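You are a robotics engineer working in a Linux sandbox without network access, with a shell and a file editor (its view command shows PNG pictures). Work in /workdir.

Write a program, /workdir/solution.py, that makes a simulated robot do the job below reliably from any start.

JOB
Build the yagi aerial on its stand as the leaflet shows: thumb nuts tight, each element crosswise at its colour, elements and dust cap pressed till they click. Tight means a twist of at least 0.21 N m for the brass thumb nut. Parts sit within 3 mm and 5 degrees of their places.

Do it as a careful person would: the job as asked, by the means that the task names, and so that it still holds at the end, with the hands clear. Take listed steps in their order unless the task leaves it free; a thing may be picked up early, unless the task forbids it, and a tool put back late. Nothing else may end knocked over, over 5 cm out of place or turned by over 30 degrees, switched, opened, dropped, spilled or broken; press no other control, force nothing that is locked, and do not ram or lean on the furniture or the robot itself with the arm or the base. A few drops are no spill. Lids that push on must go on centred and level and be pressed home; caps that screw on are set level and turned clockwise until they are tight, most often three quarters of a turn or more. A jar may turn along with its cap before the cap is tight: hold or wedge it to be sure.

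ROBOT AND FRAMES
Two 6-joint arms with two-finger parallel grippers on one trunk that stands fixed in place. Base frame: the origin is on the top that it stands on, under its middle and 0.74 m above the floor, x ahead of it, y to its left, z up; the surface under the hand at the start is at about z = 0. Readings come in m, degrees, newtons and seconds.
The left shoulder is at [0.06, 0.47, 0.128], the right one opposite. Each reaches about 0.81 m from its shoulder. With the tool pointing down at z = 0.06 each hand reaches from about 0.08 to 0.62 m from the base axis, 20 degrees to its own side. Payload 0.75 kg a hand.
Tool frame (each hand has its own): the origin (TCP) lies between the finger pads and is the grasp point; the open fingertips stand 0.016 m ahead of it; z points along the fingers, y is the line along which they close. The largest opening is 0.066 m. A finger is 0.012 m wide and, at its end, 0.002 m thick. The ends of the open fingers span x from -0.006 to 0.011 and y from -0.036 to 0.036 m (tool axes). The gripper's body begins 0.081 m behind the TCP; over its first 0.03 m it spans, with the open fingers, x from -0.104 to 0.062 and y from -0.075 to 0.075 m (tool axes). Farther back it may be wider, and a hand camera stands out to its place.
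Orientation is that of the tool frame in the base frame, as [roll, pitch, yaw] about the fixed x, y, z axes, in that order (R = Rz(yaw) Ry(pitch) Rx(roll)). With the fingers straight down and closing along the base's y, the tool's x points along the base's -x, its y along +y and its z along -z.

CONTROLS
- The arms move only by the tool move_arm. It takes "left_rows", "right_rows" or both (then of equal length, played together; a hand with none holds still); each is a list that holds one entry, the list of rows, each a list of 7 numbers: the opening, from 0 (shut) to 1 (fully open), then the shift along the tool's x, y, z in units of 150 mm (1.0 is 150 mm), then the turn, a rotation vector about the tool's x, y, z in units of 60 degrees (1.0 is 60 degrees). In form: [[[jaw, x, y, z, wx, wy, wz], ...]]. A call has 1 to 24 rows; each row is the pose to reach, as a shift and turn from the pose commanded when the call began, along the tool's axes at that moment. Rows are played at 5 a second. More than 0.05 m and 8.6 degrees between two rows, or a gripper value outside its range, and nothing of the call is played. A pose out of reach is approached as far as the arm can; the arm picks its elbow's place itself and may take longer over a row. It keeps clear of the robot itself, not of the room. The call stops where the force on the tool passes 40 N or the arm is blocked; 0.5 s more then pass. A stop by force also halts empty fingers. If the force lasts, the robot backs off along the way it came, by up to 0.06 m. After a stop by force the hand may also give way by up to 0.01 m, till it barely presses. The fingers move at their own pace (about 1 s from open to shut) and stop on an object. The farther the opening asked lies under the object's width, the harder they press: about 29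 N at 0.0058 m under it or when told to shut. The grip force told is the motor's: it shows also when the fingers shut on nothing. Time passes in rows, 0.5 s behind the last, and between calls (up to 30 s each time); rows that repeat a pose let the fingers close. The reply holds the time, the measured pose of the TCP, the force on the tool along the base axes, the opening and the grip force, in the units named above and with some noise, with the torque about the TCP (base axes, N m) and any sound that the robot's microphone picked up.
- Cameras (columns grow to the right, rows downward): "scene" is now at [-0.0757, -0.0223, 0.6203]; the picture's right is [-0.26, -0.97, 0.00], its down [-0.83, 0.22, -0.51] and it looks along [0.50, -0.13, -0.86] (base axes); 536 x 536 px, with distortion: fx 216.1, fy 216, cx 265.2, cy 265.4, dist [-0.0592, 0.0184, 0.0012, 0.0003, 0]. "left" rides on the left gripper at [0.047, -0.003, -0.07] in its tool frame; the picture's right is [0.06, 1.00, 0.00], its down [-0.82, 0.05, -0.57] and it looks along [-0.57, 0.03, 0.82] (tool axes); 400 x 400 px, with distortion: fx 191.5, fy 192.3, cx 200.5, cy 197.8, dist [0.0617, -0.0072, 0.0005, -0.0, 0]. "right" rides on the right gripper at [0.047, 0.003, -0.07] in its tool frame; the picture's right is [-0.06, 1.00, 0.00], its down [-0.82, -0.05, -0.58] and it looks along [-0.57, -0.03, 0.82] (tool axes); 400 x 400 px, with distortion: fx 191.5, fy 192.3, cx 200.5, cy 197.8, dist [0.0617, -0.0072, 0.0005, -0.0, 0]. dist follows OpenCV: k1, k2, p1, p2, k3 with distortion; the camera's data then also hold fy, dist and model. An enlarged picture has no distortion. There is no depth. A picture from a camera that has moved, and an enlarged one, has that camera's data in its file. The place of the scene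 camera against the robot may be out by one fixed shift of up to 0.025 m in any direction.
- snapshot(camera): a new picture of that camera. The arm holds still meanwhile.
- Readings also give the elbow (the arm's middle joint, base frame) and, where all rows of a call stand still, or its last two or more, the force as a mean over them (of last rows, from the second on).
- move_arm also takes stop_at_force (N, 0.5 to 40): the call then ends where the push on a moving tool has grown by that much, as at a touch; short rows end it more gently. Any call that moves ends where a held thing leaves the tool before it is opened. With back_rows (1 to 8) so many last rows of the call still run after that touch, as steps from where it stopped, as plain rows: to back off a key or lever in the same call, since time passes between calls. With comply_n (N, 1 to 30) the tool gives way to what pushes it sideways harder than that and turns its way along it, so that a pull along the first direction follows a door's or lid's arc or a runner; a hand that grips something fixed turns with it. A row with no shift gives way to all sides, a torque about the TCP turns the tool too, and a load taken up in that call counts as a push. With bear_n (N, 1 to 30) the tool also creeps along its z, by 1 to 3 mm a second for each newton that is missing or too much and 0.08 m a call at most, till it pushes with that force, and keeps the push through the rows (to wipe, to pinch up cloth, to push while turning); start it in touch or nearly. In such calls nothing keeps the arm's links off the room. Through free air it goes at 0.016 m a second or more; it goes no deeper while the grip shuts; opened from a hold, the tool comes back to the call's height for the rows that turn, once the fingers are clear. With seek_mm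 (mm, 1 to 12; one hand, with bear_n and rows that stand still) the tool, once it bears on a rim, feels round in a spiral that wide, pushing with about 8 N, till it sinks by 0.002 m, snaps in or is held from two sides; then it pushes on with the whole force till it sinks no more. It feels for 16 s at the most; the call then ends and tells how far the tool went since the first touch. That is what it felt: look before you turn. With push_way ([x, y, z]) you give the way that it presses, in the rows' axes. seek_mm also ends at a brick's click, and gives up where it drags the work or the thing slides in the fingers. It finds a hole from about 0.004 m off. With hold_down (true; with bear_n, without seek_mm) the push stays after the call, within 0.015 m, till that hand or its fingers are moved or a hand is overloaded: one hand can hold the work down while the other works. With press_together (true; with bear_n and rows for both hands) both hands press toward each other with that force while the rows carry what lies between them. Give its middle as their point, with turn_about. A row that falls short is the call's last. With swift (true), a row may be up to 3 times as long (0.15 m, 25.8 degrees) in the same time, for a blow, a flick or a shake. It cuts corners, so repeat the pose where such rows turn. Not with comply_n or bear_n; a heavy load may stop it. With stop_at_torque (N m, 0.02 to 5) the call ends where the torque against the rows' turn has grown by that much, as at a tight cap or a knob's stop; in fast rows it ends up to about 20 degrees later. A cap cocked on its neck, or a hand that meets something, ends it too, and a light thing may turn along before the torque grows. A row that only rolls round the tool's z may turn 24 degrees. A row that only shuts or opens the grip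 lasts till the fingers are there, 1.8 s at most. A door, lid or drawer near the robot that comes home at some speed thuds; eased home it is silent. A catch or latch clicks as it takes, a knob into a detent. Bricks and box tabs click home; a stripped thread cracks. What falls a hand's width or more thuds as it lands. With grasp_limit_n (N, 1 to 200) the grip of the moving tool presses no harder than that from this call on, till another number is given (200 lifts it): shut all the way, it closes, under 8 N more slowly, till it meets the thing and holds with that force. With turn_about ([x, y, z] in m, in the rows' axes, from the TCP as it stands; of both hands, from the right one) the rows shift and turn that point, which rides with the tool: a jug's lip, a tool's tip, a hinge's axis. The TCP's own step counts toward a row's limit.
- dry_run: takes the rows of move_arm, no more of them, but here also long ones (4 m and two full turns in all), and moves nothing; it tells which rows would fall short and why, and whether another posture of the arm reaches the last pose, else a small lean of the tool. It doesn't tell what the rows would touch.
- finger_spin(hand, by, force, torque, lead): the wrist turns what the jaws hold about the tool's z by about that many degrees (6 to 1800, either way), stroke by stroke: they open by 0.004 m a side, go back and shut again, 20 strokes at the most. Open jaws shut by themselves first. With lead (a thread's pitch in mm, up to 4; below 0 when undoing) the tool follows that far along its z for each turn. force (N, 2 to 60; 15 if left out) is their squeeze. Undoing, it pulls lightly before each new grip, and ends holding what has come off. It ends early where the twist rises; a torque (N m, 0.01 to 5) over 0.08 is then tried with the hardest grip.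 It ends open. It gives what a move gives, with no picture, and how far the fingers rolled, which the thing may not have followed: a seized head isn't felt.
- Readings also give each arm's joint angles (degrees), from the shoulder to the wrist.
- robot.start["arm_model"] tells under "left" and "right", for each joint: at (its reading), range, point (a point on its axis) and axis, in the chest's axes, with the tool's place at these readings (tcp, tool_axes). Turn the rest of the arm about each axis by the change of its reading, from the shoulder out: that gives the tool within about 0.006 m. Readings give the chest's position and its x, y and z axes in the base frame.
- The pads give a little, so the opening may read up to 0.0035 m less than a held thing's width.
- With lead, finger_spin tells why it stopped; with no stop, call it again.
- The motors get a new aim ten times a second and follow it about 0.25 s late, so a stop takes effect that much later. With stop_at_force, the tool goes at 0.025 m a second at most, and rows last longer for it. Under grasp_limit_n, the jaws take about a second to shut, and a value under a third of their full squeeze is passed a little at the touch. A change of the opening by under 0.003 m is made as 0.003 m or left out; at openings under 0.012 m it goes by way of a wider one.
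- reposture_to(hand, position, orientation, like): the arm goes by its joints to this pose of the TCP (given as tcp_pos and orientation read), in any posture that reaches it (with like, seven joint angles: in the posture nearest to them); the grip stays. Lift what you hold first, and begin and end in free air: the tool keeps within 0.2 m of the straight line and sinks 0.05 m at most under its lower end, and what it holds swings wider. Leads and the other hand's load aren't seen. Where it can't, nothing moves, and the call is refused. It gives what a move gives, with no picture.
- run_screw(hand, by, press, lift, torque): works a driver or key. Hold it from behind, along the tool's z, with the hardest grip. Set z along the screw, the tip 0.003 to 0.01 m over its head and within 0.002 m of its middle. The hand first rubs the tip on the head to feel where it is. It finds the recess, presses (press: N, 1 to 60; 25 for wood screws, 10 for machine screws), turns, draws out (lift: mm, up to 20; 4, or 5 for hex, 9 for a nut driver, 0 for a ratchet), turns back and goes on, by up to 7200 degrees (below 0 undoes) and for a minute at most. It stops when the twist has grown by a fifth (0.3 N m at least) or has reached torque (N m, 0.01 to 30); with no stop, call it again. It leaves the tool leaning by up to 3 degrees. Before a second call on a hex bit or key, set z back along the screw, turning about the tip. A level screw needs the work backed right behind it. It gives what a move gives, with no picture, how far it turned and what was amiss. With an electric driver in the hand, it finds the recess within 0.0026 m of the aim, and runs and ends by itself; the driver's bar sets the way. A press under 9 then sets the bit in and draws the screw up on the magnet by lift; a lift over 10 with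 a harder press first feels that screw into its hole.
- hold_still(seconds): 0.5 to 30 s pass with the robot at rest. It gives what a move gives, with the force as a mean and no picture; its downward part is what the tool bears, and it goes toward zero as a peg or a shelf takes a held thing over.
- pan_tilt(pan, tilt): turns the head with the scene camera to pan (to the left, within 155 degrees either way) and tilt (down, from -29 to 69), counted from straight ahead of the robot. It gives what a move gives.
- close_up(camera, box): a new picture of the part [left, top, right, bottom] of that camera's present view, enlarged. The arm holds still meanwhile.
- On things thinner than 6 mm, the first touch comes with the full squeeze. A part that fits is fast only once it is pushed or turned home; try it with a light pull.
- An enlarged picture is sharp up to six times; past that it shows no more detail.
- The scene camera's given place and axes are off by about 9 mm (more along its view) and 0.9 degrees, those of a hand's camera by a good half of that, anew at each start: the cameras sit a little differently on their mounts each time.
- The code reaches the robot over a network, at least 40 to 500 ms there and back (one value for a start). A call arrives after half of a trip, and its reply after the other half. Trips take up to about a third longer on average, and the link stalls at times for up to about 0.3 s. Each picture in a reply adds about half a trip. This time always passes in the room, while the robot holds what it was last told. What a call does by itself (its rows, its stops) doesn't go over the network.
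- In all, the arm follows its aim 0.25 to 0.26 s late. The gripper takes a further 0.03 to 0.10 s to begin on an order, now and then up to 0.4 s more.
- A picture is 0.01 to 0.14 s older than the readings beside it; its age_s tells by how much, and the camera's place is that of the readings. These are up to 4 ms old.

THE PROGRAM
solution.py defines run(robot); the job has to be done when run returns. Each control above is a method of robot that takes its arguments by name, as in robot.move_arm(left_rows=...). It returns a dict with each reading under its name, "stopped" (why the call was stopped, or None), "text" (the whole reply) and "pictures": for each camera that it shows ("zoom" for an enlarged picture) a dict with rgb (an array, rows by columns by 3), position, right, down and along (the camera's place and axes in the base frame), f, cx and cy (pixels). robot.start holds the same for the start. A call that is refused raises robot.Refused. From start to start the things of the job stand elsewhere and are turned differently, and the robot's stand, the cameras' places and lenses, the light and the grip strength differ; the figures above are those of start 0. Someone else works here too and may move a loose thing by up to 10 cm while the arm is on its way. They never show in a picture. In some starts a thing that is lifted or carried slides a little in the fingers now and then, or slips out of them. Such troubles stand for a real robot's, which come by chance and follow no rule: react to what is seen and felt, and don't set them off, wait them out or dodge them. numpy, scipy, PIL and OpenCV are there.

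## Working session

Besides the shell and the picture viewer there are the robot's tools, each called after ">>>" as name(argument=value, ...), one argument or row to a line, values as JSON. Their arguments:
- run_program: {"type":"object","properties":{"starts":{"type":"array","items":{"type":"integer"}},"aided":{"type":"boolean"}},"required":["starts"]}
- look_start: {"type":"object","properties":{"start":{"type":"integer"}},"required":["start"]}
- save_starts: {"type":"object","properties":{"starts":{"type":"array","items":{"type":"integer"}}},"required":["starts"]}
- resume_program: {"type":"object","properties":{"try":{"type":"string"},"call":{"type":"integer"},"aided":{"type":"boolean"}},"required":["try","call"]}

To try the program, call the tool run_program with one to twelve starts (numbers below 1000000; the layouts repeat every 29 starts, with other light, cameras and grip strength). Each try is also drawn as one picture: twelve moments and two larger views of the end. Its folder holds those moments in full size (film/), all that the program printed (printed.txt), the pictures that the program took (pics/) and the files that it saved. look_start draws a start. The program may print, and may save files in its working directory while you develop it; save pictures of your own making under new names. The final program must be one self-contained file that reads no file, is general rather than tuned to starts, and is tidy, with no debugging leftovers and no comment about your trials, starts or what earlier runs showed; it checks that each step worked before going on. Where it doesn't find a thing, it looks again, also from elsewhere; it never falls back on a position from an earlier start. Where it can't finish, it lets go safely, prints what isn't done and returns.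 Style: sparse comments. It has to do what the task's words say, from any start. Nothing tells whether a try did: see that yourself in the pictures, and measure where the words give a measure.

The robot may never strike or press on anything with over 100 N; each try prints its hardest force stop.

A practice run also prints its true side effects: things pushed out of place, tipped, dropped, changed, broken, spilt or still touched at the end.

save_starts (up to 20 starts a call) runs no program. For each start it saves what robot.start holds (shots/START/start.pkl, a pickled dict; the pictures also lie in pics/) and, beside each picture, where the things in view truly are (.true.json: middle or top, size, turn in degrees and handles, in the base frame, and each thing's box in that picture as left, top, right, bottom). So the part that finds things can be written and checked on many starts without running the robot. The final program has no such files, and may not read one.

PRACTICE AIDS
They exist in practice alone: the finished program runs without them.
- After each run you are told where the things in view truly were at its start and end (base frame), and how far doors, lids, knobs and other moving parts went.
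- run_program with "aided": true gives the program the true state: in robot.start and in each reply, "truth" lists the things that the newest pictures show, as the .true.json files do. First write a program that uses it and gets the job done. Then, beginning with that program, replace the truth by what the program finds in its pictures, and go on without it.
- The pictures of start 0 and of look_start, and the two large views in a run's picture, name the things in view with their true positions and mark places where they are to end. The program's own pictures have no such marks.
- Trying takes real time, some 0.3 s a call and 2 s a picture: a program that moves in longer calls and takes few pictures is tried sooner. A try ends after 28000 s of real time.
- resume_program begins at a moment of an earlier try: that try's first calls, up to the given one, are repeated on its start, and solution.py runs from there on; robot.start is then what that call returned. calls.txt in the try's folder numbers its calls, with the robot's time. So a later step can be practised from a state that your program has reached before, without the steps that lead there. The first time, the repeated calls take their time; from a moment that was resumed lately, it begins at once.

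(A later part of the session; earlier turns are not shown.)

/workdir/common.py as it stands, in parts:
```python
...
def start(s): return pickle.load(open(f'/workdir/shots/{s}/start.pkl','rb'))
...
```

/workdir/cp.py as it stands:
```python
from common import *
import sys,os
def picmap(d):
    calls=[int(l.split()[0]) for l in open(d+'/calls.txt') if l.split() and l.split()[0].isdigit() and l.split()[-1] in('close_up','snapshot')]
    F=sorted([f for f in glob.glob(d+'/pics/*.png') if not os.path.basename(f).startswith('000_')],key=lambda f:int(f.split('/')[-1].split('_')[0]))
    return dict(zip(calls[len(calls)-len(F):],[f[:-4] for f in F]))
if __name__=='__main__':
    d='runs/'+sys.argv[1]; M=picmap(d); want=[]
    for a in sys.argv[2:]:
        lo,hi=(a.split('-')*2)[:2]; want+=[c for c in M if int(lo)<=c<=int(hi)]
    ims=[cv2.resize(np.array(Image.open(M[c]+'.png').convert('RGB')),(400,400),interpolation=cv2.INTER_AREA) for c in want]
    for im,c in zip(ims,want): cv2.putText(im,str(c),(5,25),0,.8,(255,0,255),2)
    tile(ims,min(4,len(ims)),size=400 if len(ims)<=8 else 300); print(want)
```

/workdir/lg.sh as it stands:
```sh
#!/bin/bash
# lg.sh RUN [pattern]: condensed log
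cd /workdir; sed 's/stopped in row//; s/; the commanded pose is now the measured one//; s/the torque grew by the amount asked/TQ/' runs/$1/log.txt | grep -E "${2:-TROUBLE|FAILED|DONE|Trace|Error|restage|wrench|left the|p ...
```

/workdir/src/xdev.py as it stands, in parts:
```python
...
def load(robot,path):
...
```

>>> run_program(
  starts=[5,4,2,7,8,9,10,11,12,13],
  aided=true,
)

```text
start 5: the program ran to its end; ended at 1829 s after 1037 calls; force stops 0; side effects: none; picture: runs/040_start5/film.png
truly, at the start (base frame, m): aerial boom middle [0.39, 0.1, 0.01], turned -90.0 degrees; brass thumb nut middle [0.526, 0.405, 0.008], turned -9.0 degrees; brass thumb nut middle [0.582, 0.389, 0.008], turned 55.0 degrees; black reflector middle [0.399, 0.465, 0.006], turned 110.0 degrees; white dipole middle [0.469, 0.142, 0.008], turned 17.0 degrees; red director middle [0.186, 0.344, 0.006], turned 89.0 degrees; red director middle [0.24, 0.296, 0.009], turned -178.0 degrees; red director middle [0.241, -0.199, 0.006], turned 167.0 degrees; yellow director middle [0.257, 0.658, 0.006], turned 113.0 degrees; yellow director middle [0.138, -0.066, 0.006], turned 159.0 degrees; yellow director middle [0.495, -0.106, 0.006], turned -43.0 degrees; yellow director middle [0.336, -0.012, 0.008], turned 0.0 degrees; blue director middle [0.175, 0.096, 0.006], turned 21.0 degrees; blue director middle [0.292, 0.126, 0.014], turned 87.0 degrees; blue director middle [0.168, -0.249, 0.006], turned -75.0 degrees; blue director middle [0.226, -0.407, 0.006], turned 29.0 degrees
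truly, at the end (base frame, m): aerial boom middle [0.29, 0.1, 0.05], turned -90.0 degrees; brass thumb nut middle [0.29, 0.328, 0.068], turned 81.0 degrees; brass thumb nut middle [0.29, 0.273, 0.068], turned -108.0 degrees; black reflector middle [0.291, 0.228, 0.065], turned -90.0 degrees; white dipole middle [0.29, 0.198, 0.07], turned -90.0 degrees; red director middle [0.29, 0.138, 0.065], turned -89.0 degrees; red director middle [0.29, 0.168, 0.065], turned -90.0 degrees; red director middle [0.29, 0.108, 0.065], turned -90.0 degrees; yellow director middle [0.29, 0.018, 0.065], turned -89.0 degrees; yellow director middle [0.29, 0.078, 0.065], turned -89.0 degrees; yellow director middle [0.29, 0.048, 0.065], turned -89.0 degrees; yellow director middle [0.29, -0.012, 0.065], turned -93.0 degrees; blue director middle [0.29, -0.042, 0.065], turned -89.0 degrees; blue director middle [0.29, -0.132, 0.065], turned -93.0 degrees; blue director middle [0.29, -0.072, 0.065], turned -89.0 degrees; blue director middle [0.29, -0.102, 0.065], turned -89.0 degrees
DONE

start 4: the program ran to its end; ended at 1467 s after 951 calls; force stops 1, the hardest at 40 N; side effects: none; picture: runs/040_start4/film.png
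truly, at the start (base frame, m): aerial boom middle [0.412, -0.045, 0.01], turned -88.0 degrees; brass thumb nut middle [0.337, 0.156, 0.008], turned 8.0 degrees; brass thumb nut middle [0.342, 0.258, 0.008], turned -102.0 degrees; black reflector middle [0.432, 0.394, 0.006], turned -1.0 degrees; white dipole middle [0.236, 0.074, 0.016], turned 85.0 degrees; red director middle [0.12, 0.352, 0.006], turned 123.0 degrees; red director middle [0.335, 0.042, 0.006], turned 136.0 degrees; red director middle [0.142, -0.329, 0.006], turned 125.0 degrees; yellow director middle [0.36, 0.52, 0.006], turned 146.0 degrees; yellow director middle [0.171, -0.038, 0.006], turned -77.0 degrees; yellow director middle [0.509, -0.245, 0.006], turned -34.0 degrees; yellow director middle [0.349, -0.333, 0.006], turned 154.0 degrees; blue director middle [0.248, 0.218, 0.009], turned 108.0 degrees; blue director middle [0.225, -0.132, 0.014], turned 85.0 degrees; blue director middle [0.338, -0.218, 0.006], turned 90.0 degrees; blue director middle [0.14, -0.214, 0.006], turned 11.0 degrees
truly, at the end (base frame, m): aerial boom middle [0.239, -0.049, 0.05], turned -90.0 degrees; brass thumb nut middle [0.24, 0.178, 0.068], turned -151.0 degrees; brass thumb nut middle [0.24, 0.123, 0.068], turned 75.0 degrees; black reflector middle [0.24, 0.079, 0.065], turned -89.0 degrees; white dipole middle [0.24, 0.049, 0.07], turned -89.0 degrees; red director middle [0.239, -0.041, 0.065], turned -89.0 degrees; red director middle [0.24, 0.019, 0.065], turned -89.0 degrees; red director middle [0.239, -0.011, 0.065], turned -89.0 degrees; yellow director middle [0.239, -0.161, 0.065], turned -90.0 degrees; yellow director middle [0.239, -0.071, 0.065], turned -89.0 degrees; yellow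 director middle [0.239, -0.131, 0.065], turned -89.0 degrees; yellow director middle [0.239, -0.101, 0.065], turned -90.0 degrees; blue director middle [0.239, -0.281, 0.065], turned -92.0 degrees; blue director middle [0.239, -0.251, 0.065], turned -90.0 degrees; blue director middle [0.239, -0.191, 0.065], turned -89.0 degrees; blue director middle [0.239, -0.221, 0.065], turned -90.0 degrees
DONE

start 2: the program ran to its end; ended at 1153 s after 750 calls; force stops 0; side effects: none; picture: runs/040_start2/film.png
truly, at the start (base frame, m): aerial boom middle [0.432, -0.039, 0.01], turned 91.0 degrees; brass thumb nut middle [0.371, 0.239, 0.008], turned -94.0 degrees; brass thumb nut middle [0.367, 0.311, 0.008], turned -80.0 degrees; black reflector middle [0.496, 0.328, 0.006], turned -97.0 degrees; white dipole middle [0.275, -0.002, 0.016], turned -39.0 degrees; red director middle [0.16, 0.322, 0.006], turned 135.0 degrees; red director middle [0.524, 0.247, 0.006], turned 34.0 degrees; red director middle [0.465, -0.617, 0.006], turned 92.0 degrees; yellow director middle [0.181, 0.096, 0.006], turned 172.0 degrees; yellow director middle [0.279, -0.626, 0.006], turned -105.0 degrees; yellow director middle [0.254, -0.2, 0.014], turned -177.0 degrees; yellow director middle [0.199, -0.475, 0.006], turned 36.0 degrees; blue director middle [0.109, 0.198, 0.006], turned 119.0 degrees; blue director middle [0.498, -0.431, 0.006], turned 152.0 degrees; blue director middle [0.275, -0.335, 0.015], turned -45.0 degrees; blue director middle [0.406, -0.347, 0.006], turned 56.0 degrees
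truly, at the end (base frame, m): aerial boom middle [0.29, -0.101, 0.05], turned -90.0 degrees; brass thumb nut middle [0.29, 0.128, 0.068], turned 101.0 degrees; brass thumb nut middle [0.29, 0.073, 0.068], turned 65.0 degrees; black reflector middle [0.29, 0.027, 0.065], turned -90.0 degrees; white dipole middle [0.29, -0.003, 0.07], turned -89.0 degrees; red director middle [0.29, -0.063, 0.065], turned -88.0 degrees; red director middle [0.29, -0.033, 0.065], turned -89.0 degrees; red director middle [0.29, -0.093, 0.065], turned -90.0 degrees; yellow director middle [0.291, -0.153, 0.065], turned -89.0 degrees; yellow director middle [0.29, -0.123, 0.065], turned -89.0 degrees; yellow director middle [0.199, -0.475, 0.006], turned 36.0 degrees; blue director middle [0.109, 0.198, 0.006], turned 119.0 degrees; blue director middle [0.498, -0.431, 0.006], turned 152.0 degrees; blue director middle [0.275, -0.335, 0.015], turned -45.0 degrees; blue director middle [0.406, -0.347, 0.006], turned 56.0 degrees; orange dust cap middle [0.083, 0.258, 0.007], turned 169.0 degrees
FAILED 14 row 1 steps farther than a row can; nothing moved

start 7: the program ran to its end; ended at 1920 s after 1071 calls; force stops 0; side effects: none; picture: runs/040_start7/film.png
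truly, at the start (base frame, m): aerial boom middle [0.381, 0.06, 0.01], turned -87.0 degrees; brass thumb nut middle [0.467, 0.3, 0.008], turned 67.0 degrees; brass thumb nut middle [0.543, 0.353, 0.008], turned 151.0 degrees; black reflector middle [0.386, 0.456, 0.006], turned 10.0 degrees; white dipole middle [0.266, 0.131, 0.016], turned 99.0 degrees; red director middle [0.477, 0.627, 0.006], turned -128.0 degrees; red director middle [0.475, 0.375, 0.006], turned -130.0 degrees; red director middle [0.262, -0.006, 0.014], turned -170.0 degrees; yellow director middle [0.136, 0.141, 0.006], turned -145.0 degrees; yellow director middle [0.184, -0.097, 0.006], turned 50.0 degrees; yellow director middle [0.399, -0.471, 0.006], turned 154.0 degrees; yellow director middle [0.431, -0.234, 0.006], turned -14.0 degrees; blue director middle [0.391, 0.369, 0.006], turned -135.0 degrees; blue director middle [0.456, 0.096, 0.006], turned -154.0 degrees; blue director middle [0.143, -0.341, 0.006], turned 18.0 degrees; blue director middle [0.059, -0.206, 0.006], turned 2.0 degrees
truly, at the end (base frame, m): aerial boom middle [0.29, 0.1, 0.05], turned -90.0 degrees; brass thumb nut middle [0.29, 0.328, 0.068], turned -54.0 degrees; brass thumb nut middle [0.29, 0.273, 0.068], turned 144.0 degrees; black reflector middle [0.29, 0.228, 0.065], turned -89.0 degrees; white dipole middle [0.29, 0.198, 0.07], turned -90.0 degrees; red director middle [0.29, 0.138, 0.065], turned -89.0 degrees; red director middle [0.29, 0.168, 0.065], turned -90.0 degrees; red director middle [0.29, 0.108, 0.065], turned 91.0 degrees; yellow director middle [0.29, 0.078, 0.065], turned -89.0 degrees; yellow director middle [0.29, 0.048, 0.065], turned -89.0 degrees; yellow director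 middle [0.29, -0.012, 0.065], turned -89.0 degrees; yellow director middle [0.29, 0.018, 0.065], turned -89.0 degrees; blue director middle [0.29, -0.132, 0.065], turned -89.0 degrees; blue director middle [0.29, -0.042, 0.065], turned -88.0 degrees; blue director middle [0.29, -0.102, 0.065], turned -89.0 degrees; blue director middle [0.29, -0.072, 0.065], turned -92.0 degrees
DONE

start 8: the program ran to its end; ended at 1818 s after 1008 calls; force stops 1, the hardest at 40 N; side effects: none; picture: runs/040_start8/film.png
truly, at the start (base frame, m): aerial boom middle [0.361, 0.069, 0.01], turned 91.0 degrees; brass thumb nut middle [0.477, 0.375, 0.008], turned -104.0 degrees; brass thumb nut middle [0.417, 0.251, 0.008], turned -177.0 degrees; black reflector middle [0.488, 0.451, 0.006], turned -9.0 degrees; white dipole middle [0.239, 0.189, 0.012], turned 130.0 degrees; red director middle [0.312, 0.555, 0.006], turned -7.0 degrees; red director middle [0.149, 0.046, 0.006], turned 136.0 degrees; red director middle [0.273, -0.538, 0.006], turned 91.0 degrees; yellow director middle [0.184, 0.319, 0.006], turned 70.0 degrees; yellow director middle [0.225, -0.044, 0.006], turned 66.0 degrees; yellow director middle [0.428, -0.552, 0.006], turned -98.0 degrees; yellow director middle [0.131, -0.352, 0.006], turned 71.0 degrees; blue director middle [0.499, 0.311, 0.006], turned 173.0 degrees; blue director middle [0.253, -0.163, 0.014], turned -180.0 degrees; blue director middle [0.297, -0.581, 0.006], turned 161.0 degrees; blue director middle [0.415, -0.336, 0.006], turned -150.0 degrees
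truly, at the end (base frame, m): aerial boom middle [0.29, 0.0, 0.05], turned -90.0 degrees; brass thumb nut middle [0.29, 0.173, 0.068], turned 40.0 degrees; brass thumb nut middle [0.29, 0.228, 0.068], turned 39.0 degrees; black reflector middle [0.29, 0.128, 0.065], turned -91.0 degrees; white dipole middle [0.29, 0.098, 0.07], turned -88.0 degrees; red director middle [0.29, 0.038, 0.065], turned -89.0 degrees; red director middle [0.29, 0.068, 0.065], turned -92.0 degrees; red director middle [0.29, 0.008, 0.065], turned -89.0 degrees; yellow director middle [0.29, -0.052, 0.065], turned -89.0 degrees; yellow director middle [0.29, -0.022, 0.065], turned -88.0 degrees; yellow director middle [0.29, -0.112, 0.065], turned -88.0 degrees; yellow director middle [0.29, -0.082, 0.065], turned -89.0 degrees; blue director middle [0.29, -0.232, 0.065], turned -90.0 degrees; blue director middle [0.29, -0.142, 0.065], turned -89.0 degrees; blue director middle [0.29, -0.202, 0.065], turned -88.0 degrees; blue director middle [0.29, -0.172, 0.065], turned -89.0 degrees
DONE

start 9: the program ran to its end; ended at 16 s after 18 calls; force stops 0; side effects: none; picture: runs/040_start9/film.png
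truly, at the start (base frame, m): aerial boom middle [0.386, 0.173, 0.01], turned -89.0 degrees; brass thumb nut middle [0.445, 0.381, 0.008], turned -164.0 degrees; brass thumb nut middle [0.396, 0.488, 0.008], turned 137.0 degrees; black reflector middle [0.105, 0.301, 0.006], turned -142.0 degrees; white dipole middle [0.314, 0.195, 0.016], turned -42.0 degrees; red director middle [0.186, 0.551, 0.006], turned -14.0 degrees; red director middle [0.432, 0.226, 0.006], turned -176.0 degrees; red director middle [0.249, 0.049, 0.012], turned 174.0 degrees; yellow director middle [0.2, 0.275, 0.006], turned 46.0 degrees; yellow director middle [0.154, 0.013, 0.006], turned 149.0 degrees; yellow director middle [0.413, -0.136, 0.006], turned -71.0 degrees; yellow director middle [0.487, -0.398, 0.006], turned -36.0 degrees; blue director middle [0.267, 0.129, 0.014], turned -145.0 degrees; blue director middle [0.191, -0.223, 0.006], turned -134.0 degrees; blue director middle [0.119, -0.356, 0.006], turned 24.0 degrees; blue director middle [0.465, -0.301, 0.006], turned -33.0 degrees
truly, at the end (base frame, m): aerial boom middle [0.386, 0.173, 0.01], turned -89.0 degrees; brass thumb nut middle [0.445, 0.381, 0.008], turned -164.0 degrees; brass thumb nut middle [0.396, 0.488, 0.008], turned 137.0 degrees; black reflector middle [0.105, 0.301, 0.006], turned -142.0 degrees; white dipole middle [0.314, 0.195, 0.016], turned -42.0 degrees; red director middle [0.186, 0.551, 0.006], turned -14.0 degrees; red director middle [0.432, 0.226, 0.006], turned -176.0 degrees; red director middle [0.249, 0.049, 0.012], turned 174.0 degrees; yellow director middle [0.2, 0.275, 0.006], turned 46.0 degrees; yellow director middle [0.154, 0.013, 0.006], turned 149.0 degrees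; yellow director middle [0.413, -0.136, 0.006], turned -71.0 degrees; yellow director middle [0.487, -0.398, 0.006], turned -36.0 degrees; blue director middle [0.267, 0.129, 0.014], turned -145.0 degrees; blue director middle [0.191, -0.223, 0.006], turned -134.0 degrees; blue director middle [0.119, -0.356, 0.006], turned 24.0 degrees; blue director middle [0.465, -0.301, 0.006], turned -33.0 degrees
FAILED 0 a pose is out of reach

start 10: the program ran to its end; ended at 1462 s after 982 calls; force stops 1, the hardest at 40 N; side effects: none; picture: runs/040_start10/film.png
truly, at the start (base frame, m): aerial boom middle [0.401, -0.104, 0.01], turned -88.0 degrees; brass thumb nut middle [0.476, 0.133, 0.008], turned -116.0 degrees; brass thumb nut middle [0.41, 0.245, 0.008], turned -179.0 degrees; black reflector middle [0.229, 0.161, 0.006], turned -158.0 degrees; white dipole middle [0.318, -0.001, 0.016], turned -5.0 degrees; red director middle [0.22, 0.429, 0.006], turned -1.0 degrees; red director middle [0.418, 0.312, 0.006], turned -142.0 degrees; red director middle [0.235, -0.508, 0.006], turned -48.0 degrees; yellow director middle [0.371, 0.412, 0.006], turned -45.0 degrees; yellow director middle [0.477, -0.185, 0.006], turned 43.0 degrees; yellow director middle [0.433, -0.451, 0.006], turned -87.0 degrees; yellow director middle [0.08, -0.297, 0.006], turned -134.0 degrees; blue director middle [0.349, 0.237, 0.006], turned 58.0 degrees; blue director middle [0.277, -0.362, 0.011], turned -90.0 degrees; blue director middle [0.231, -0.195, 0.006], turned -72.0 degrees; blue director middle [0.136, -0.156, 0.006], turned -25.0 degrees
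truly, at the end (base frame, m): aerial boom middle [0.29, -0.099, 0.05], turned -90.0 degrees; brass thumb nut middle [0.29, 0.073, 0.068], turned 158.0 degrees; brass thumb nut middle [0.29, 0.128, 0.068], turned 14.0 degrees; black reflector middle [0.29, 0.029, 0.065], turned -88.0 degrees; white dipole middle [0.29, -0.001, 0.07], turned -88.0 degrees; red director middle [0.29, -0.091, 0.065], turned -89.0 degrees; red director middle [0.29, -0.031, 0.065], turned -89.0 degrees; red director middle [0.29, -0.061, 0.065], turned -89.0 degrees; yellow director middle [0.29, -0.211, 0.065], turned -90.0 degrees; yellow director middle [0.29, -0.121, 0.065], turned -91.0 degrees; yellow director middle [0.29, -0.181, 0.065], turned -90.0 degrees; yellow director middle [0.29, -0.151, 0.065], turned -89.0 degrees; blue director middle [0.349, 0.237, 0.006], turned 58.0 degrees; blue director middle [0.292, -0.263, 0.07], turned -82.0 degrees; blue director middle [0.29, -0.241, 0.065], turned -90.0 degrees; blue director middle [0.136, -0.156, 0.006], turned -25.0 degrees
FAILED 17 the blue part does not click

start 11: the program ran to its end; ended at 1544 s after 1057 calls; force stops 0; side effects: none; picture: runs/040_start11/film.png
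truly, at the start (base frame, m): aerial boom middle [0.382, -0.089, 0.01], turned -92.0 degrees; brass thumb nut middle [0.477, 0.191, 0.008], turned -129.0 degrees; brass thumb nut middle [0.512, 0.297, 0.008], turned -86.0 degrees; black reflector middle [0.104, -0.005, 0.006], turned -112.0 degrees; white dipole middle [0.12, 0.162, 0.008], turned 5.0 degrees; red director middle [0.443, 0.289, 0.006], turned 8.0 degrees; red director middle [0.428, 0.441, 0.006], turned 110.0 degrees; red director middle [0.434, -0.25, 0.006], turned 0.0 degrees; yellow director middle [0.169, 0.071, 0.006], turned 141.0 degrees; yellow director middle [0.361, -0.386, 0.006], turned -91.0 degrees; yellow director middle [0.392, -0.544, 0.006], turned 165.0 degrees; yellow director middle [0.327, -0.219, 0.014], turned 0.0 degrees; blue director middle [0.181, 0.325, 0.006], turned 107.0 degrees; blue director middle [0.495, -0.488, 0.006], turned 164.0 degrees; blue director middle [0.433, -0.381, 0.006], turned -143.0 degrees; orange dust cap middle [0.402, 0.349, 0.007], turned -69.0 degrees
truly, at the end (base frame, m): aerial boom middle [0.29, -0.101, 0.05], turned -90.0 degrees; brass thumb nut middle [0.29, 0.128, 0.068], turned 20.0 degrees; brass thumb nut middle [0.29, 0.073, 0.068], turned 6.0 degrees; black reflector middle [0.29, 0.027, 0.065], turned -88.0 degrees; white dipole middle [0.29, -0.003, 0.07], turned -90.0 degrees; red director middle [0.29, -0.063, 0.065], turned -92.0 degrees; red director middle [0.29, -0.093, 0.065], turned -89.0 degrees; red director middle [0.29, -0.033, 0.065], turned -89.0 degrees; yellow director middle [0.29, -0.183, 0.065], turned -89.0 degrees; yellow director middle [0.29, -0.153, 0.065], turned -89.0 degrees; yellow director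 middle [0.29, -0.213, 0.065], turned -90.0 degrees; yellow director middle [0.29, -0.123, 0.065], turned -93.0 degrees; blue director middle [0.29, -0.303, 0.065], turned -90.0 degrees; blue director middle [0.29, -0.273, 0.065], turned -89.0 degrees; blue director middle [0.29, -0.333, 0.065], turned -90.0 degrees; blue director middle [0.29, -0.243, 0.065], turned -89.0 degrees
DONE

start 12: the program ran to its end; ended at 1018 s after 703 calls; force stops 0; side effects: none; picture: runs/040_start12/film.png
truly, at the start (base frame, m): aerial boom middle [0.39, 0.1, 0.01], turned -90.0 degrees; brass thumb nut middle [0.439, 0.383, 0.008], turned -119.0 degrees; brass thumb nut middle [0.402, 0.439, 0.008], turned 165.0 degrees; black reflector middle [0.441, 0.178, 0.006], turned -7.0 degrees; white dipole middle [0.2, 0.075, 0.008], turned 57.0 degrees; red director middle [0.403, 0.517, 0.006], turned 49.0 degrees; red director middle [0.339, 0.413, 0.006], turned 39.0 degrees; red director middle [0.446, -0.038, 0.006], turned 9.0 degrees; yellow director middle [0.192, 0.507, 0.006], turned 3.0 degrees; yellow director middle [0.249, -0.469, 0.006], turned -76.0 degrees; yellow director middle [0.129, -0.294, 0.006], turned 176.0 degrees; yellow director middle [0.385, -0.204, 0.006], turned 172.0 degrees; blue director middle [0.424, 0.655, 0.006], turned 164.0 degrees; blue director middle [0.345, -0.076, 0.006], turned -54.0 degrees; blue director middle [0.18, -0.169, 0.006], turned 15.0 degrees; blue director middle [0.166, -0.072, 0.006], turned 153.0 degrees
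truly, at the end (base frame, m): aerial boom middle [0.29, 0.099, 0.05], turned -90.0 degrees; brass thumb nut middle [0.29, 0.273, 0.068], turned 53.0 degrees; brass thumb nut middle [0.29, 0.328, 0.068], turned 32.0 degrees; black reflector middle [0.29, 0.227, 0.065], turned -89.0 degrees; white dipole middle [0.29, 0.197, 0.07], turned -90.0 degrees; red director middle [0.29, 0.107, 0.065], turned -89.0 degrees; red director middle [0.29, 0.167, 0.065], turned -89.0 degrees; red director middle [0.29, 0.137, 0.065], turned -89.0 degrees; yellow director middle [0.249, -0.469, 0.006], turned -76.0 degrees; yellow director middle [0.29, 0.047, 0.065], turned -93.0 degrees; yellow director middle [0.29, 0.077, 0.065], turned -88.0 degrees; blue director middle [0.345, -0.076, 0.006], turned -54.0 degrees; blue director middle [0.18, -0.169, 0.006], turned 15.0 degrees; blue director middle [0.166, -0.072, 0.006], turned 153.0 degrees; right element block middle [0.29, -0.295, 0.01], turned -90.0 degrees; left element block middle [0.289, 0.485, 0.01], turned -90.0 degrees
FAILED 14 it found no way there; nothing moved

start 13: the program ran to its end; ended at 1621 s after 977 calls; force stops 0; side effects: none; picture: runs/040_start13/film.png
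truly, at the start (base frame, m): aerial boom middle [0.143, 0.092, 0.01], turned 97.0 degrees; brass thumb nut middle [0.458, 0.308, 0.008], turned 144.0 degrees; brass thumb nut middle [0.391, 0.389, 0.008], turned -166.0 degrees; black reflector middle [0.568, 0.569, 0.006], turned -62.0 degrees; white dipole middle [0.308, 0.137, 0.016], turned 28.0 degrees; red director middle [0.406, 0.497, 0.006], turned 25.0 degrees; red director middle [0.246, 0.266, 0.011], turned 180.0 degrees; red director middle [0.434, 0.047, 0.006], turned -72.0 degrees; yellow director middle [0.392, 0.288, 0.006], turned -13.0 degrees; yellow director middle [0.48, -0.139, 0.006], turned -120.0 degrees; yellow director middle [0.488, -0.236, 0.006], turned 96.0 degrees; yellow director middle [0.357, -0.217, 0.006], turned -116.0 degrees; blue director middle [0.322, 0.686, 0.006], turned 74.0 degrees; blue director middle [0.422, 0.188, 0.006], turned 118.0 degrees; blue director middle [0.338, -0.009, 0.007], turned -30.0 degrees; blue director middle [0.176, -0.381, 0.006], turned -121.0 degrees
truly, at the end (base frame, m): aerial boom middle [0.289, 0.101, 0.05], turned -90.0 degrees; brass thumb nut middle [0.29, 0.273, 0.068], turned -53.0 degrees; brass thumb nut middle [0.29, 0.328, 0.068], turned 46.0 degrees; black reflector middle [0.29, 0.229, 0.065], turned -89.0 degrees; white dipole middle [0.289, 0.199, 0.07], turned -91.0 degrees; red director middle [0.289, 0.109, 0.065], turned -90.0 degrees; red director middle [0.289, 0.169, 0.065], turned -90.0 degrees; red director middle [0.289, 0.139, 0.065], turned -89.0 degrees; yellow director middle [0.289, 0.079, 0.065], turned -89.0 degrees; yellow director middle [0.289, 0.019, 0.065], turned -88.0 degrees; yellow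 director middle [0.289, -0.011, 0.065], turned -89.0 degrees; yellow director middle [0.289, 0.049, 0.065], turned -89.0 degrees; blue director middle [0.289, -0.131, 0.065], turned -91.0 degrees; blue director middle [0.289, -0.071, 0.065], turned -88.0 degrees; blue director middle [0.289, -0.041, 0.065], turned -89.0 degrees; blue director middle [0.289, -0.101, 0.065], turned 91.0 degrees
DONE
```

```bash
cd /workdir; for s in 5 4 7 8 11 13; do echo "== $s"; ./lg.sh 040_start$s "TROUBLE|Trace|wrench|left the|passed its|straight|landed" 140| grep -v STEP; done
```

```text
== 5
[162]    straight right 0.791 [ 1.1   1.28 -1.16]
[173]    straight right 0.792 [ 1.6   0.59 -0.9 ]
[249]    wrench [0.   0.22 0.24 0.15 0.3  0.4 ] [1.1, -1.8, 4.6]
[343]    wrench [0.   0.25 0.18 0.21 0.16 0.21 0.35 0.36] [-9.5, 3.1, 4.1]
   SAY 640  21 (right hand): the held thing left the tool
[640] TROUBLE  21 (right hand): the held thing left the tool
== 4
[207]    straight right 0.774 [ 0.03  1.27 -1.83]
[214]    straight right 0.787 [ 0.17 -0.75 -2.06]
[297]    wrench [0.   0.15 0.22 0.26 0.22 0.12 0.17 0.22 0.22 0.3  0.32] [0.6, -0.7, 2.4]
[388]    wrench [0.   0.06 0.19 0.27 0.19 0.27 0.26 0.32 0.4 ] [-1.0, 0.6, 2.3]
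   SAY 443  1 (right hand): the force on the tool passed its limit at 40 N (the readings are from after the stop)
[723] TROUBLE a pose is out of reach
== 7
[171]    straight right 0.765 [ 0.68  1.22 -1.62]
[177]    straight right 0.789 [ 0.72  0.59 -1.6 ]
[260]    wrench [0.   0.07 0.19 0.27 0.18 0.18 0.21 0.29 0.26 0.42 0.36] [-1.9, 1.3, 0.8]
[365]    wrench [0.   0.19 0.17 0.3  0.28 0.48] [-0.1, -0.4, 5.5]
   SAY 458  1 (left hand): the held thing left the tool
[458] TROUBLE  1 (left hand): the held thing left the tool
[1003] TROUBLE the socket is not made out
== 8
[147]    straight right 0.751 [ 0.48 -0.37 -1.3 ]
[246]    wrench [0.   0.14 0.24 0.27 0.3  0.22 0.22 0.16 0.2  0.19 0.19 0.25] [-7.4, 0.8, 1.4]
[341]    wrench [0.   0.18 0.17 0.21 0.31 0.32] [-1.4, 1.1, 0.1]
[573] TROUBLE the fingers missed the red part
   SAY 889  6 (right hand): the held thing left the tool
   SAY 997  1 (left hand): the force on the tool passed its limit at 40 N (the readings are from after the stop)
== 11
[148]    straight right 0.769 [ 1.36  0.32 -1.63]
[247]    wrench [0.   0.02 0.12 0.22 0.22 0.13 0.16 0.15 0.25 0.29 0.31 0.29] [-1.7, 3.9, -0.5]
[341]    wrench [0.   0.3  0.31] [-4.9, 8.9, -0.2]
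   SAY 782  6 (right hand): the held thing left the tool
== 13
[188]    straight right 0.802 [ 0.36 -0.77 -1.79]
[261]    wrench [0.   0.14 0.07 0.3  0.31] [-1.2, 1.6, 2.4]
[353]    wrench [0.   0.26 0.15 0.19 0.34 0.31] [-1.2, 1.8, 3.2]
```

```bash
cd /workdir; for s in 2 12; do echo "== $s"; ./lg.sh 040_start$s . 230 | tail -16 | grep -v fetch; done; echo; ./lg.sh 040_start9 . 200 | head; python3 - <<'E'
import pickle
d=pickle.load(open('/workdir/shots/9/start.pkl','rb')); print({k:v for k,v in d.items() if 'tcp' in k or 'joint' in k or 'orient' in k})
E
```

```text
== 2
[744] TROUBLE it found no way there; nothing moved
[744] restage yellow right width 0.033 open 0.047 cost 1.3 from [ 186.26 -476.79    7.2 ] to [ 370.91 -234.75    6.  ] 0 0
   SAY 745 right hand out of reach, approached as far as the arm can: row 1 (row 1: the arm would meet the robot's body; short by 0.022 m and 8.0 degrees)
[745] TROUBLE it found no way there; nothing moved
[745] restage yellow right width 0.033 open 0.047 cost 1.3 from [ 186.26 -476.79    7.2 ] to [ 370.91 -234.75    6.  ] 0 0
[745] TROUBLE row 1 steps farther than a row can; nothing moved
[745] restage yellow right width 0.033 open 0.047 cost 1.3 from [ 186.26 -476.79    7.2 ] to [ 370.91 -234.75    6.  ] 0 0
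[745] TROUBLE row 1 steps farther than a row can; nothing moved
[745] restage yellow right width 0.008 open 0.022 cost 2.2 from [ 186.26 -476.79    7.2 ] to [ 155.  -210.5    6. ] 0 0
[745] TROUBLE row 1 steps farther than a row can; nothing moved
[745] FAILED 14 row 1 steps farther than a row can; nothing moved
[745] CHECKPOINT fail calls 745 clock 1150.9 real 1267 cpu 50
== 12
   SAY 685 right hand out of reach, approached as far as the arm can: row 1 (row 1: the arm would meet the robot's body; short by 0.012 m and 4.0 degrees)
[685] TROUBLE it found no way there; nothing moved
[685] TROUBLE row 1 steps farther than a row can; nothing moved
[687] pick yellow right score 0.666 shift [ 0.06 -0.26  0.27 -0.99  0.22 -0.11] low -0.277
   SAY 688 right hand out of reach, approached as far as the arm can: row 1 (row 1: the arm would meet the robot's body; short by 0.004 m and 1.0 degrees)
[690] pick yellow right score 0.66 shift [-0.05 -0.24 -0.32 -0.9  -0.02 -0.03] low -0.493
   SAY 691 right hand out of reach, approached as far as the arm can: row 1 (row 1: the arm would meet the robot's body; short by 0.007 m and 0.0 degrees)
   SAY 693 right hand out of reach, approached as far as the arm can: row 1 (row 1: the arm would meet the robot's body; short by 0.014 m and 1.0 degrees)
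   SAY 695 right hand out of reach, approached as far as the arm can: row 1 (row 1: the arm would meet the robot's body; short by 0.014 m and 1.0 degrees)
   SAY 697 right hand out of reach, approached as far as the arm can: row 1 (row 1: the arm would meet the robot's body; short by 0.014 m and 1.0 degrees)
[697] TROUBLE it found no way there; nothing moved
[697] FAILED 14 it found no way there; nothing moved
[697] CHECKPOINT fail calls 697 clock 1018.2 real 1112 cpu 39

[0] STEP 0 find the stand
[3] TROUBLE a pose is out of reach
[6] TROUBLE a pose is out of reach
[9] TROUBLE a pose is out of reach
[12] TROUBLE a pose is out of reach
[15] TROUBLE a pose is out of reach
[18] TROUBLE a pose is out of reach
[18] FAILED 0 a pose is out of reach
[18] CHECKPOINT fail calls 18 clock 16.3 real 13 cpu 0
{'left_tcp_pos': [0.2921, 0.2004, 0.3026], 'left_orientation': [179.6, -0.4, -180.0], 'left_joint angles': [49.2, 1.6, 0.0, 73.7, 0.1, 105.3, 49.2], 'right_tcp_pos': [0.2899, -0.0069, 0.2392], 'right_orientation': [-179.3, -0.3, -179.8], 'right_joint angles': [63.6, 45.8, 0.0, 15.5, 0.0, 119.5, 63.4]}
```

```bash
cd /workdir; ./lg.sh 040_start10 . 175 | sed -n '/STEP 17/,$p' | grep -vE "pick|  at |width" | head -50; echo; ./lg.sh 040_start4 . 170 | grep -B5 -A3 "passed its"; ./lg.sh 040_start8 . 170 | grep -B3 -A3 "passed its"
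```

```text
[897] STEP 17 press in element 11 (blue)
[897] fetch blue [ 380. -400.    6.] cost 0.652
[908]    hold blue 0.669 [-0.48  0.16  1.02  0.13 -0.47 -0.45] loose 0.743 [-0.35  0.37  5.19]
[911]    hold blue 0.65 [ 0.47  0.   -0.47 -0.23  0.13  0.  ] loose 0.736 [-0.1   0.53 -6.34]
[911]    boom 0.762 [ 0.92  0.14  0.72 -0.15 -0.46  0.3 ] tip [ 0.17  2.14 34.19] [ 0.95 -6.11 -0.24] [0.1, 0.1, 4.6]
[913]    hold blue 0.684 [ 0.05  0.01 -0.05  0.02 -0.17  0.  ] loose 0.695 [ 0.04 -0.08 -0.74]
[913]    boom 0.752 [ 0.41 -0.3   1.34 -0.16 -0.46  0.38] tip [ 0.1  -0.   18.06] [ 0.57 -0.12 -0.45] [-7.3, -3.6, 0.1]
[916]    settle 0.554
[917]    low [-0.4   0.42  8.27]
[919]    hold blue 0.672 [-1.89 -0.12  0.39  0.08 -1.59 -0.17] loose 0.767 [-2.8   1.65 -9.7 ]
[919]    boom 0.756 [ 0.39 -0.46  1.11 -0.16 -0.49  0.33] tip [0.12 0.37 5.21] [-0.42 -8.02  0.89] [2.6, 7.6, 7.4]
[920]    bear 9 [-1.0, 4.0, 7.3] [0.45, 0.38, -0.02] [-1.73 -4.33  4.78 -1.45 -2.26  2.03]
   SAY 921  6 (right hand): the held thing left the tool
[927] press blue right 0.493 [-1.04  8.94  4.77 -0.3  -0.33  0.63]
[932]    bear 10 [-0.3, -7.7, 13.6] [-0.4, 0.15, -0.04] [-2.12 -6.86 -3.96 -0.97  0.96 -0.39]
[933]    bear 17 [0.3, -11.2, 15.5] [-0.23, -0.06, 0.05] [-3.59 -9.66 -7.72 -1.59  1.45 -0.62]
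[934]    bear 23 [0.2, -13.4, 16.6] [-0.22, -0.15, 0.11] [ -5.76 -12.42 -11.54  -2.1    2.03  -0.86]
[935]    bear 28 [4.5, -11.7, 16.6] [-0.28, -0.15, 0.08] [ -7.05 -13.3  -15.03  -2.5    2.71  -1.01]
[936]    bear 33 [6.7, -11.3, 21.7] [-0.19, -0.11, 0.05] [ -7.12 -13.26 -15.09  -2.32   2.75  -1.61]
[940] press blue right 0.328 [-1.16  8.42  4.29 -2.31 -0.19  0.89]
[942] press blue right 0.343 [-4.72  7.69  7.76 -0.52 -0.61  0.57]
[942] TROUBLE the blue part does not click
[944] press blue right 0.352 [-4.43  7.81  8.23 -0.63 -0.85  0.6 ]
[946] press blue right 0.488 [-1.29  8.59  6.1  -0.92 -0.3  -0.33]
[949]    bear 10 [-0.5, -7.0, 12.5] [-0.37, 0.13, 0.0] [-3.29 -5.8  -4.68 -1.08  1.07 -0.28]
[950]    bear 17 [1.0, -8.6, 13.8] [-0.33, -0.01, 0.04] [-5.05 -8.66 -8.51 -1.58  1.65 -0.41]
[951]    bear 23 [0.5, -12.8, 15.3] [-0.19, -0.2, 0.07] [ -7.   -11.34 -11.68  -1.98   2.42  -0.65]
   SAY 952  5 (right hand): the force on the tool passed its limit at 40 N (the readings are from after the stop)
[957] press blue right 0.279 [-5.45 -0.09  1.75  0.13 -0.15 -0.  ]
[957] TROUBLE the blue part does not click
[959] press blue right 0.445 [ 2.    8.47  6.64  0.4   0.6  -0.7 ]
[961] press blue right 0.335 [ 3.25  8.09  2.86 -2.56  0.45 -0.39]
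[963] press blue right 0.311 [-3.26  0.98  1.16 -1.91 -1.28  0.1 ]
[963] TROUBLE the blue part does not click
[965] press blue right 0.429 [ 1.99  8.45  6.6   0.32  0.43 -0.73]
[967] press blue right 0.321 [0.42 1.95 4.31 2.04 0.4  0.96]
[969] press blue right 0.308 [-2.91  1.05  0.47 -1.86 -0.99  0.33]
[969] TROUBLE the blue part does not click
[971] press blue right 0.313 [-5.37  1.97 -1.91  1.07 -1.54  0.75]
[973] press blue right 0.292 [-1.02  0.27  6.35 -0.67  0.56 -1.11]
[975] press blue right 0.435 [ 1.78  8.59  6.35  0.07  0.47 -0.7 ]
[975] TROUBLE the blue part does not click
[977] press blue right 0.429 [ 1.84  8.5   6.46  0.35  1.1  -0.36]
[979] press blue right 0.32 [ 2.87  8.56  1.68 -2.98  0.93 -0.29]
[982] press blue right 0.37 [ 1.08 -7.38  2.78 -1.42 -0.79 -0.58]
[982] TROUBLE the blue part does not click
[982] FAILED 17 the blue part does not click
[982] CHECKPOINT fail calls 982 clock 1461.3 real 1588 cpu 59

[439]    hold black 0.776 [-0.32 -0.2   0.34  0.37 -0.42 -0.5 ] loose 0.777 [-0.32  0.37 -0.16]
[439]    boom 0.71 [-0.33  0.13  0.53 -0.17  0.18 -0.02] tip [-0.1   0.13  4.65] [-1.39  0.05  1.16] [3.0, 6.1, 5.4]
[440]    bear 9 [1.6, 3.7, 13.7] [0.16, -0.04, -0.03] [-0.11 -1.92  0.62 -0.44 -1.48  1.43]
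   SAY 441 heard: snap
[441]    bear 15 [5.7, 17.6, 16.6] [0.12, 0.41, 0.27] [-0.13 -1.94 -0.13 -0.61 -2.11  1.77]
   SAY 443  1 (right hand): the force on the tool passed its limit at 40 N (the readings are from after the stop)
[444] CHECKPOINT s7 calls 444 clock 713.4 real 775 cpu 30
[444] STEP 8 press in element 2 (white)
[444] fetch white [ 330. -120.    8.] cost 0.83
[993]    set [ 0.05  0.49  0.48  0.62  0.02 -0.04] [1.2, -3.4, 12.1]
[994]    bear 9 [1.6, -1.7, 18.2] [0.06, -0.02, 0.04] [-0.56  0.03  0.34 -0.08  0.04  0.1 ]
[995]    bear 15 [5.2, -6.5, 22.5] [0.08, 0.07, 0.01] [-0.85  0.61 -0.54 -0.14  0.23  0.2 ]
   SAY 997  1 (left hand): the force on the tool passed its limit at 40 N (the readings are from after the stop)
[1001] press cap left 0.751 [-1.34  0.26  2.46  1.21  0.13  0.11]
[1004]    bear 10 [5.1, -4.1, 22.6] [0.22, 0.21, 0.06] [ 0.44  0.96  2.42  0.08 -0.06  0.05]
   SAY 1005 heard: snap
```

```bash
cd /workdir; python3 cp.py 040_start10 913-946; sed -n 440,445p runs/040_start4/calls.txt; ./lg.sh 040_start8 . 170 | grep -B6 -A6 "SAY 889";  ./lg.sh 040_start11 . 170 | grep -B4 -A4 "SAY 782"
```

```text
[913, 919, 927, 940, 942, 944, 946]
440 708.2 s move_arm
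441 710.0 s move_arm
442 711.0 s move_arm
443 711.9 s move_arm
444 713.4 s move_arm
445 714.3 s reposture_to
[883]    boom 0.737 [-0.5  -0.63 -0.15  0.08  0.06 -0.04] tip [-1.45  1.9  19.74] [-0.08 -0.2   0.31] [0.8, 0.2, 4.4]
[884]    settle 0.748
[885]    low [-0.63  0.7   7.73]
[887]    hold blue 0.608 [-1.83 -0.53  2.09  0.69 -4.25 -0.86] loose 0.662 [-1.94  1.75 -6.31]
[887]    boom 0.732 [-0.28 -0.73 -0.24  0.03  0.04 -0.09] tip [-0.11  0.21  3.75] [-1.88 -2.77  1.15] [4.6, 8.6, 8.2]
[888]    bear 9 [-0.4, 7.8, 17.3] [0.45, 0.23, -0.07] [-1.03 -0.99  0.34 -1.12 -1.88  1.97]
   SAY 889  6 (right hand): the held thing left the tool
[895] press blue right 0.632 [-0.35 -1.11  2.24 -1.59  0.01  1.98]
[900]    bear 10 [-0.1, 2.0, 19.0] [-0.08, -0.08, 0.01] [ 0.69  0.32  1.35  0.13 -0.38  0.1 ]
   SAY 901 heard: snap
[901]    bear 17 [-1.0, 2.2, 25.5] [-0.11, -0.11, -0.01] [ 0.3   0.21  0.74  0.04 -0.28  0.  ]
[903] CHECKPOINT s18 calls 903 clock 1617.1 real 1648 cpu 52
[903] STEP 19 press in element 13 (blue)
[778]    low [-0.34  0.1   8.21]
[780]    hold yellow 0.759 [-2.15 -0.24  1.43  0.11 -6.05  0.15] loose 0.791 [-2.33  1.51 -7.77]
[780]    boom 0.721 [-0.82 -0.78 -0.03  0.06 -0.1   0.19] tip [-0.35  0.26  4.49] [-0.41 -4.88  0.99] [4.1, 7.0, 8.8]
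[781]    bear 9 [0.5, 5.5, 15.6] [0.46, 0.24, -0.06] [-0.07 -2.05  0.58 -1.14 -1.26  1.89]
   SAY 782  6 (right hand): the held thing left the tool
[788] press yellow right 0.608 [-0.77 -1.84  2.71 -1.36 -0.53 -0.02]
   SAY 791 heard: snap
[791]    bear 10 [0.0, -0.1, 19.2] [-0.11, -0.03, 0.01] [-0.97 -0.29  0.8  -0.15  0.1   0.  ]
[793] CHECKPOINT s15 calls 793 clock 1171.6 real 1260 cpu 45
```

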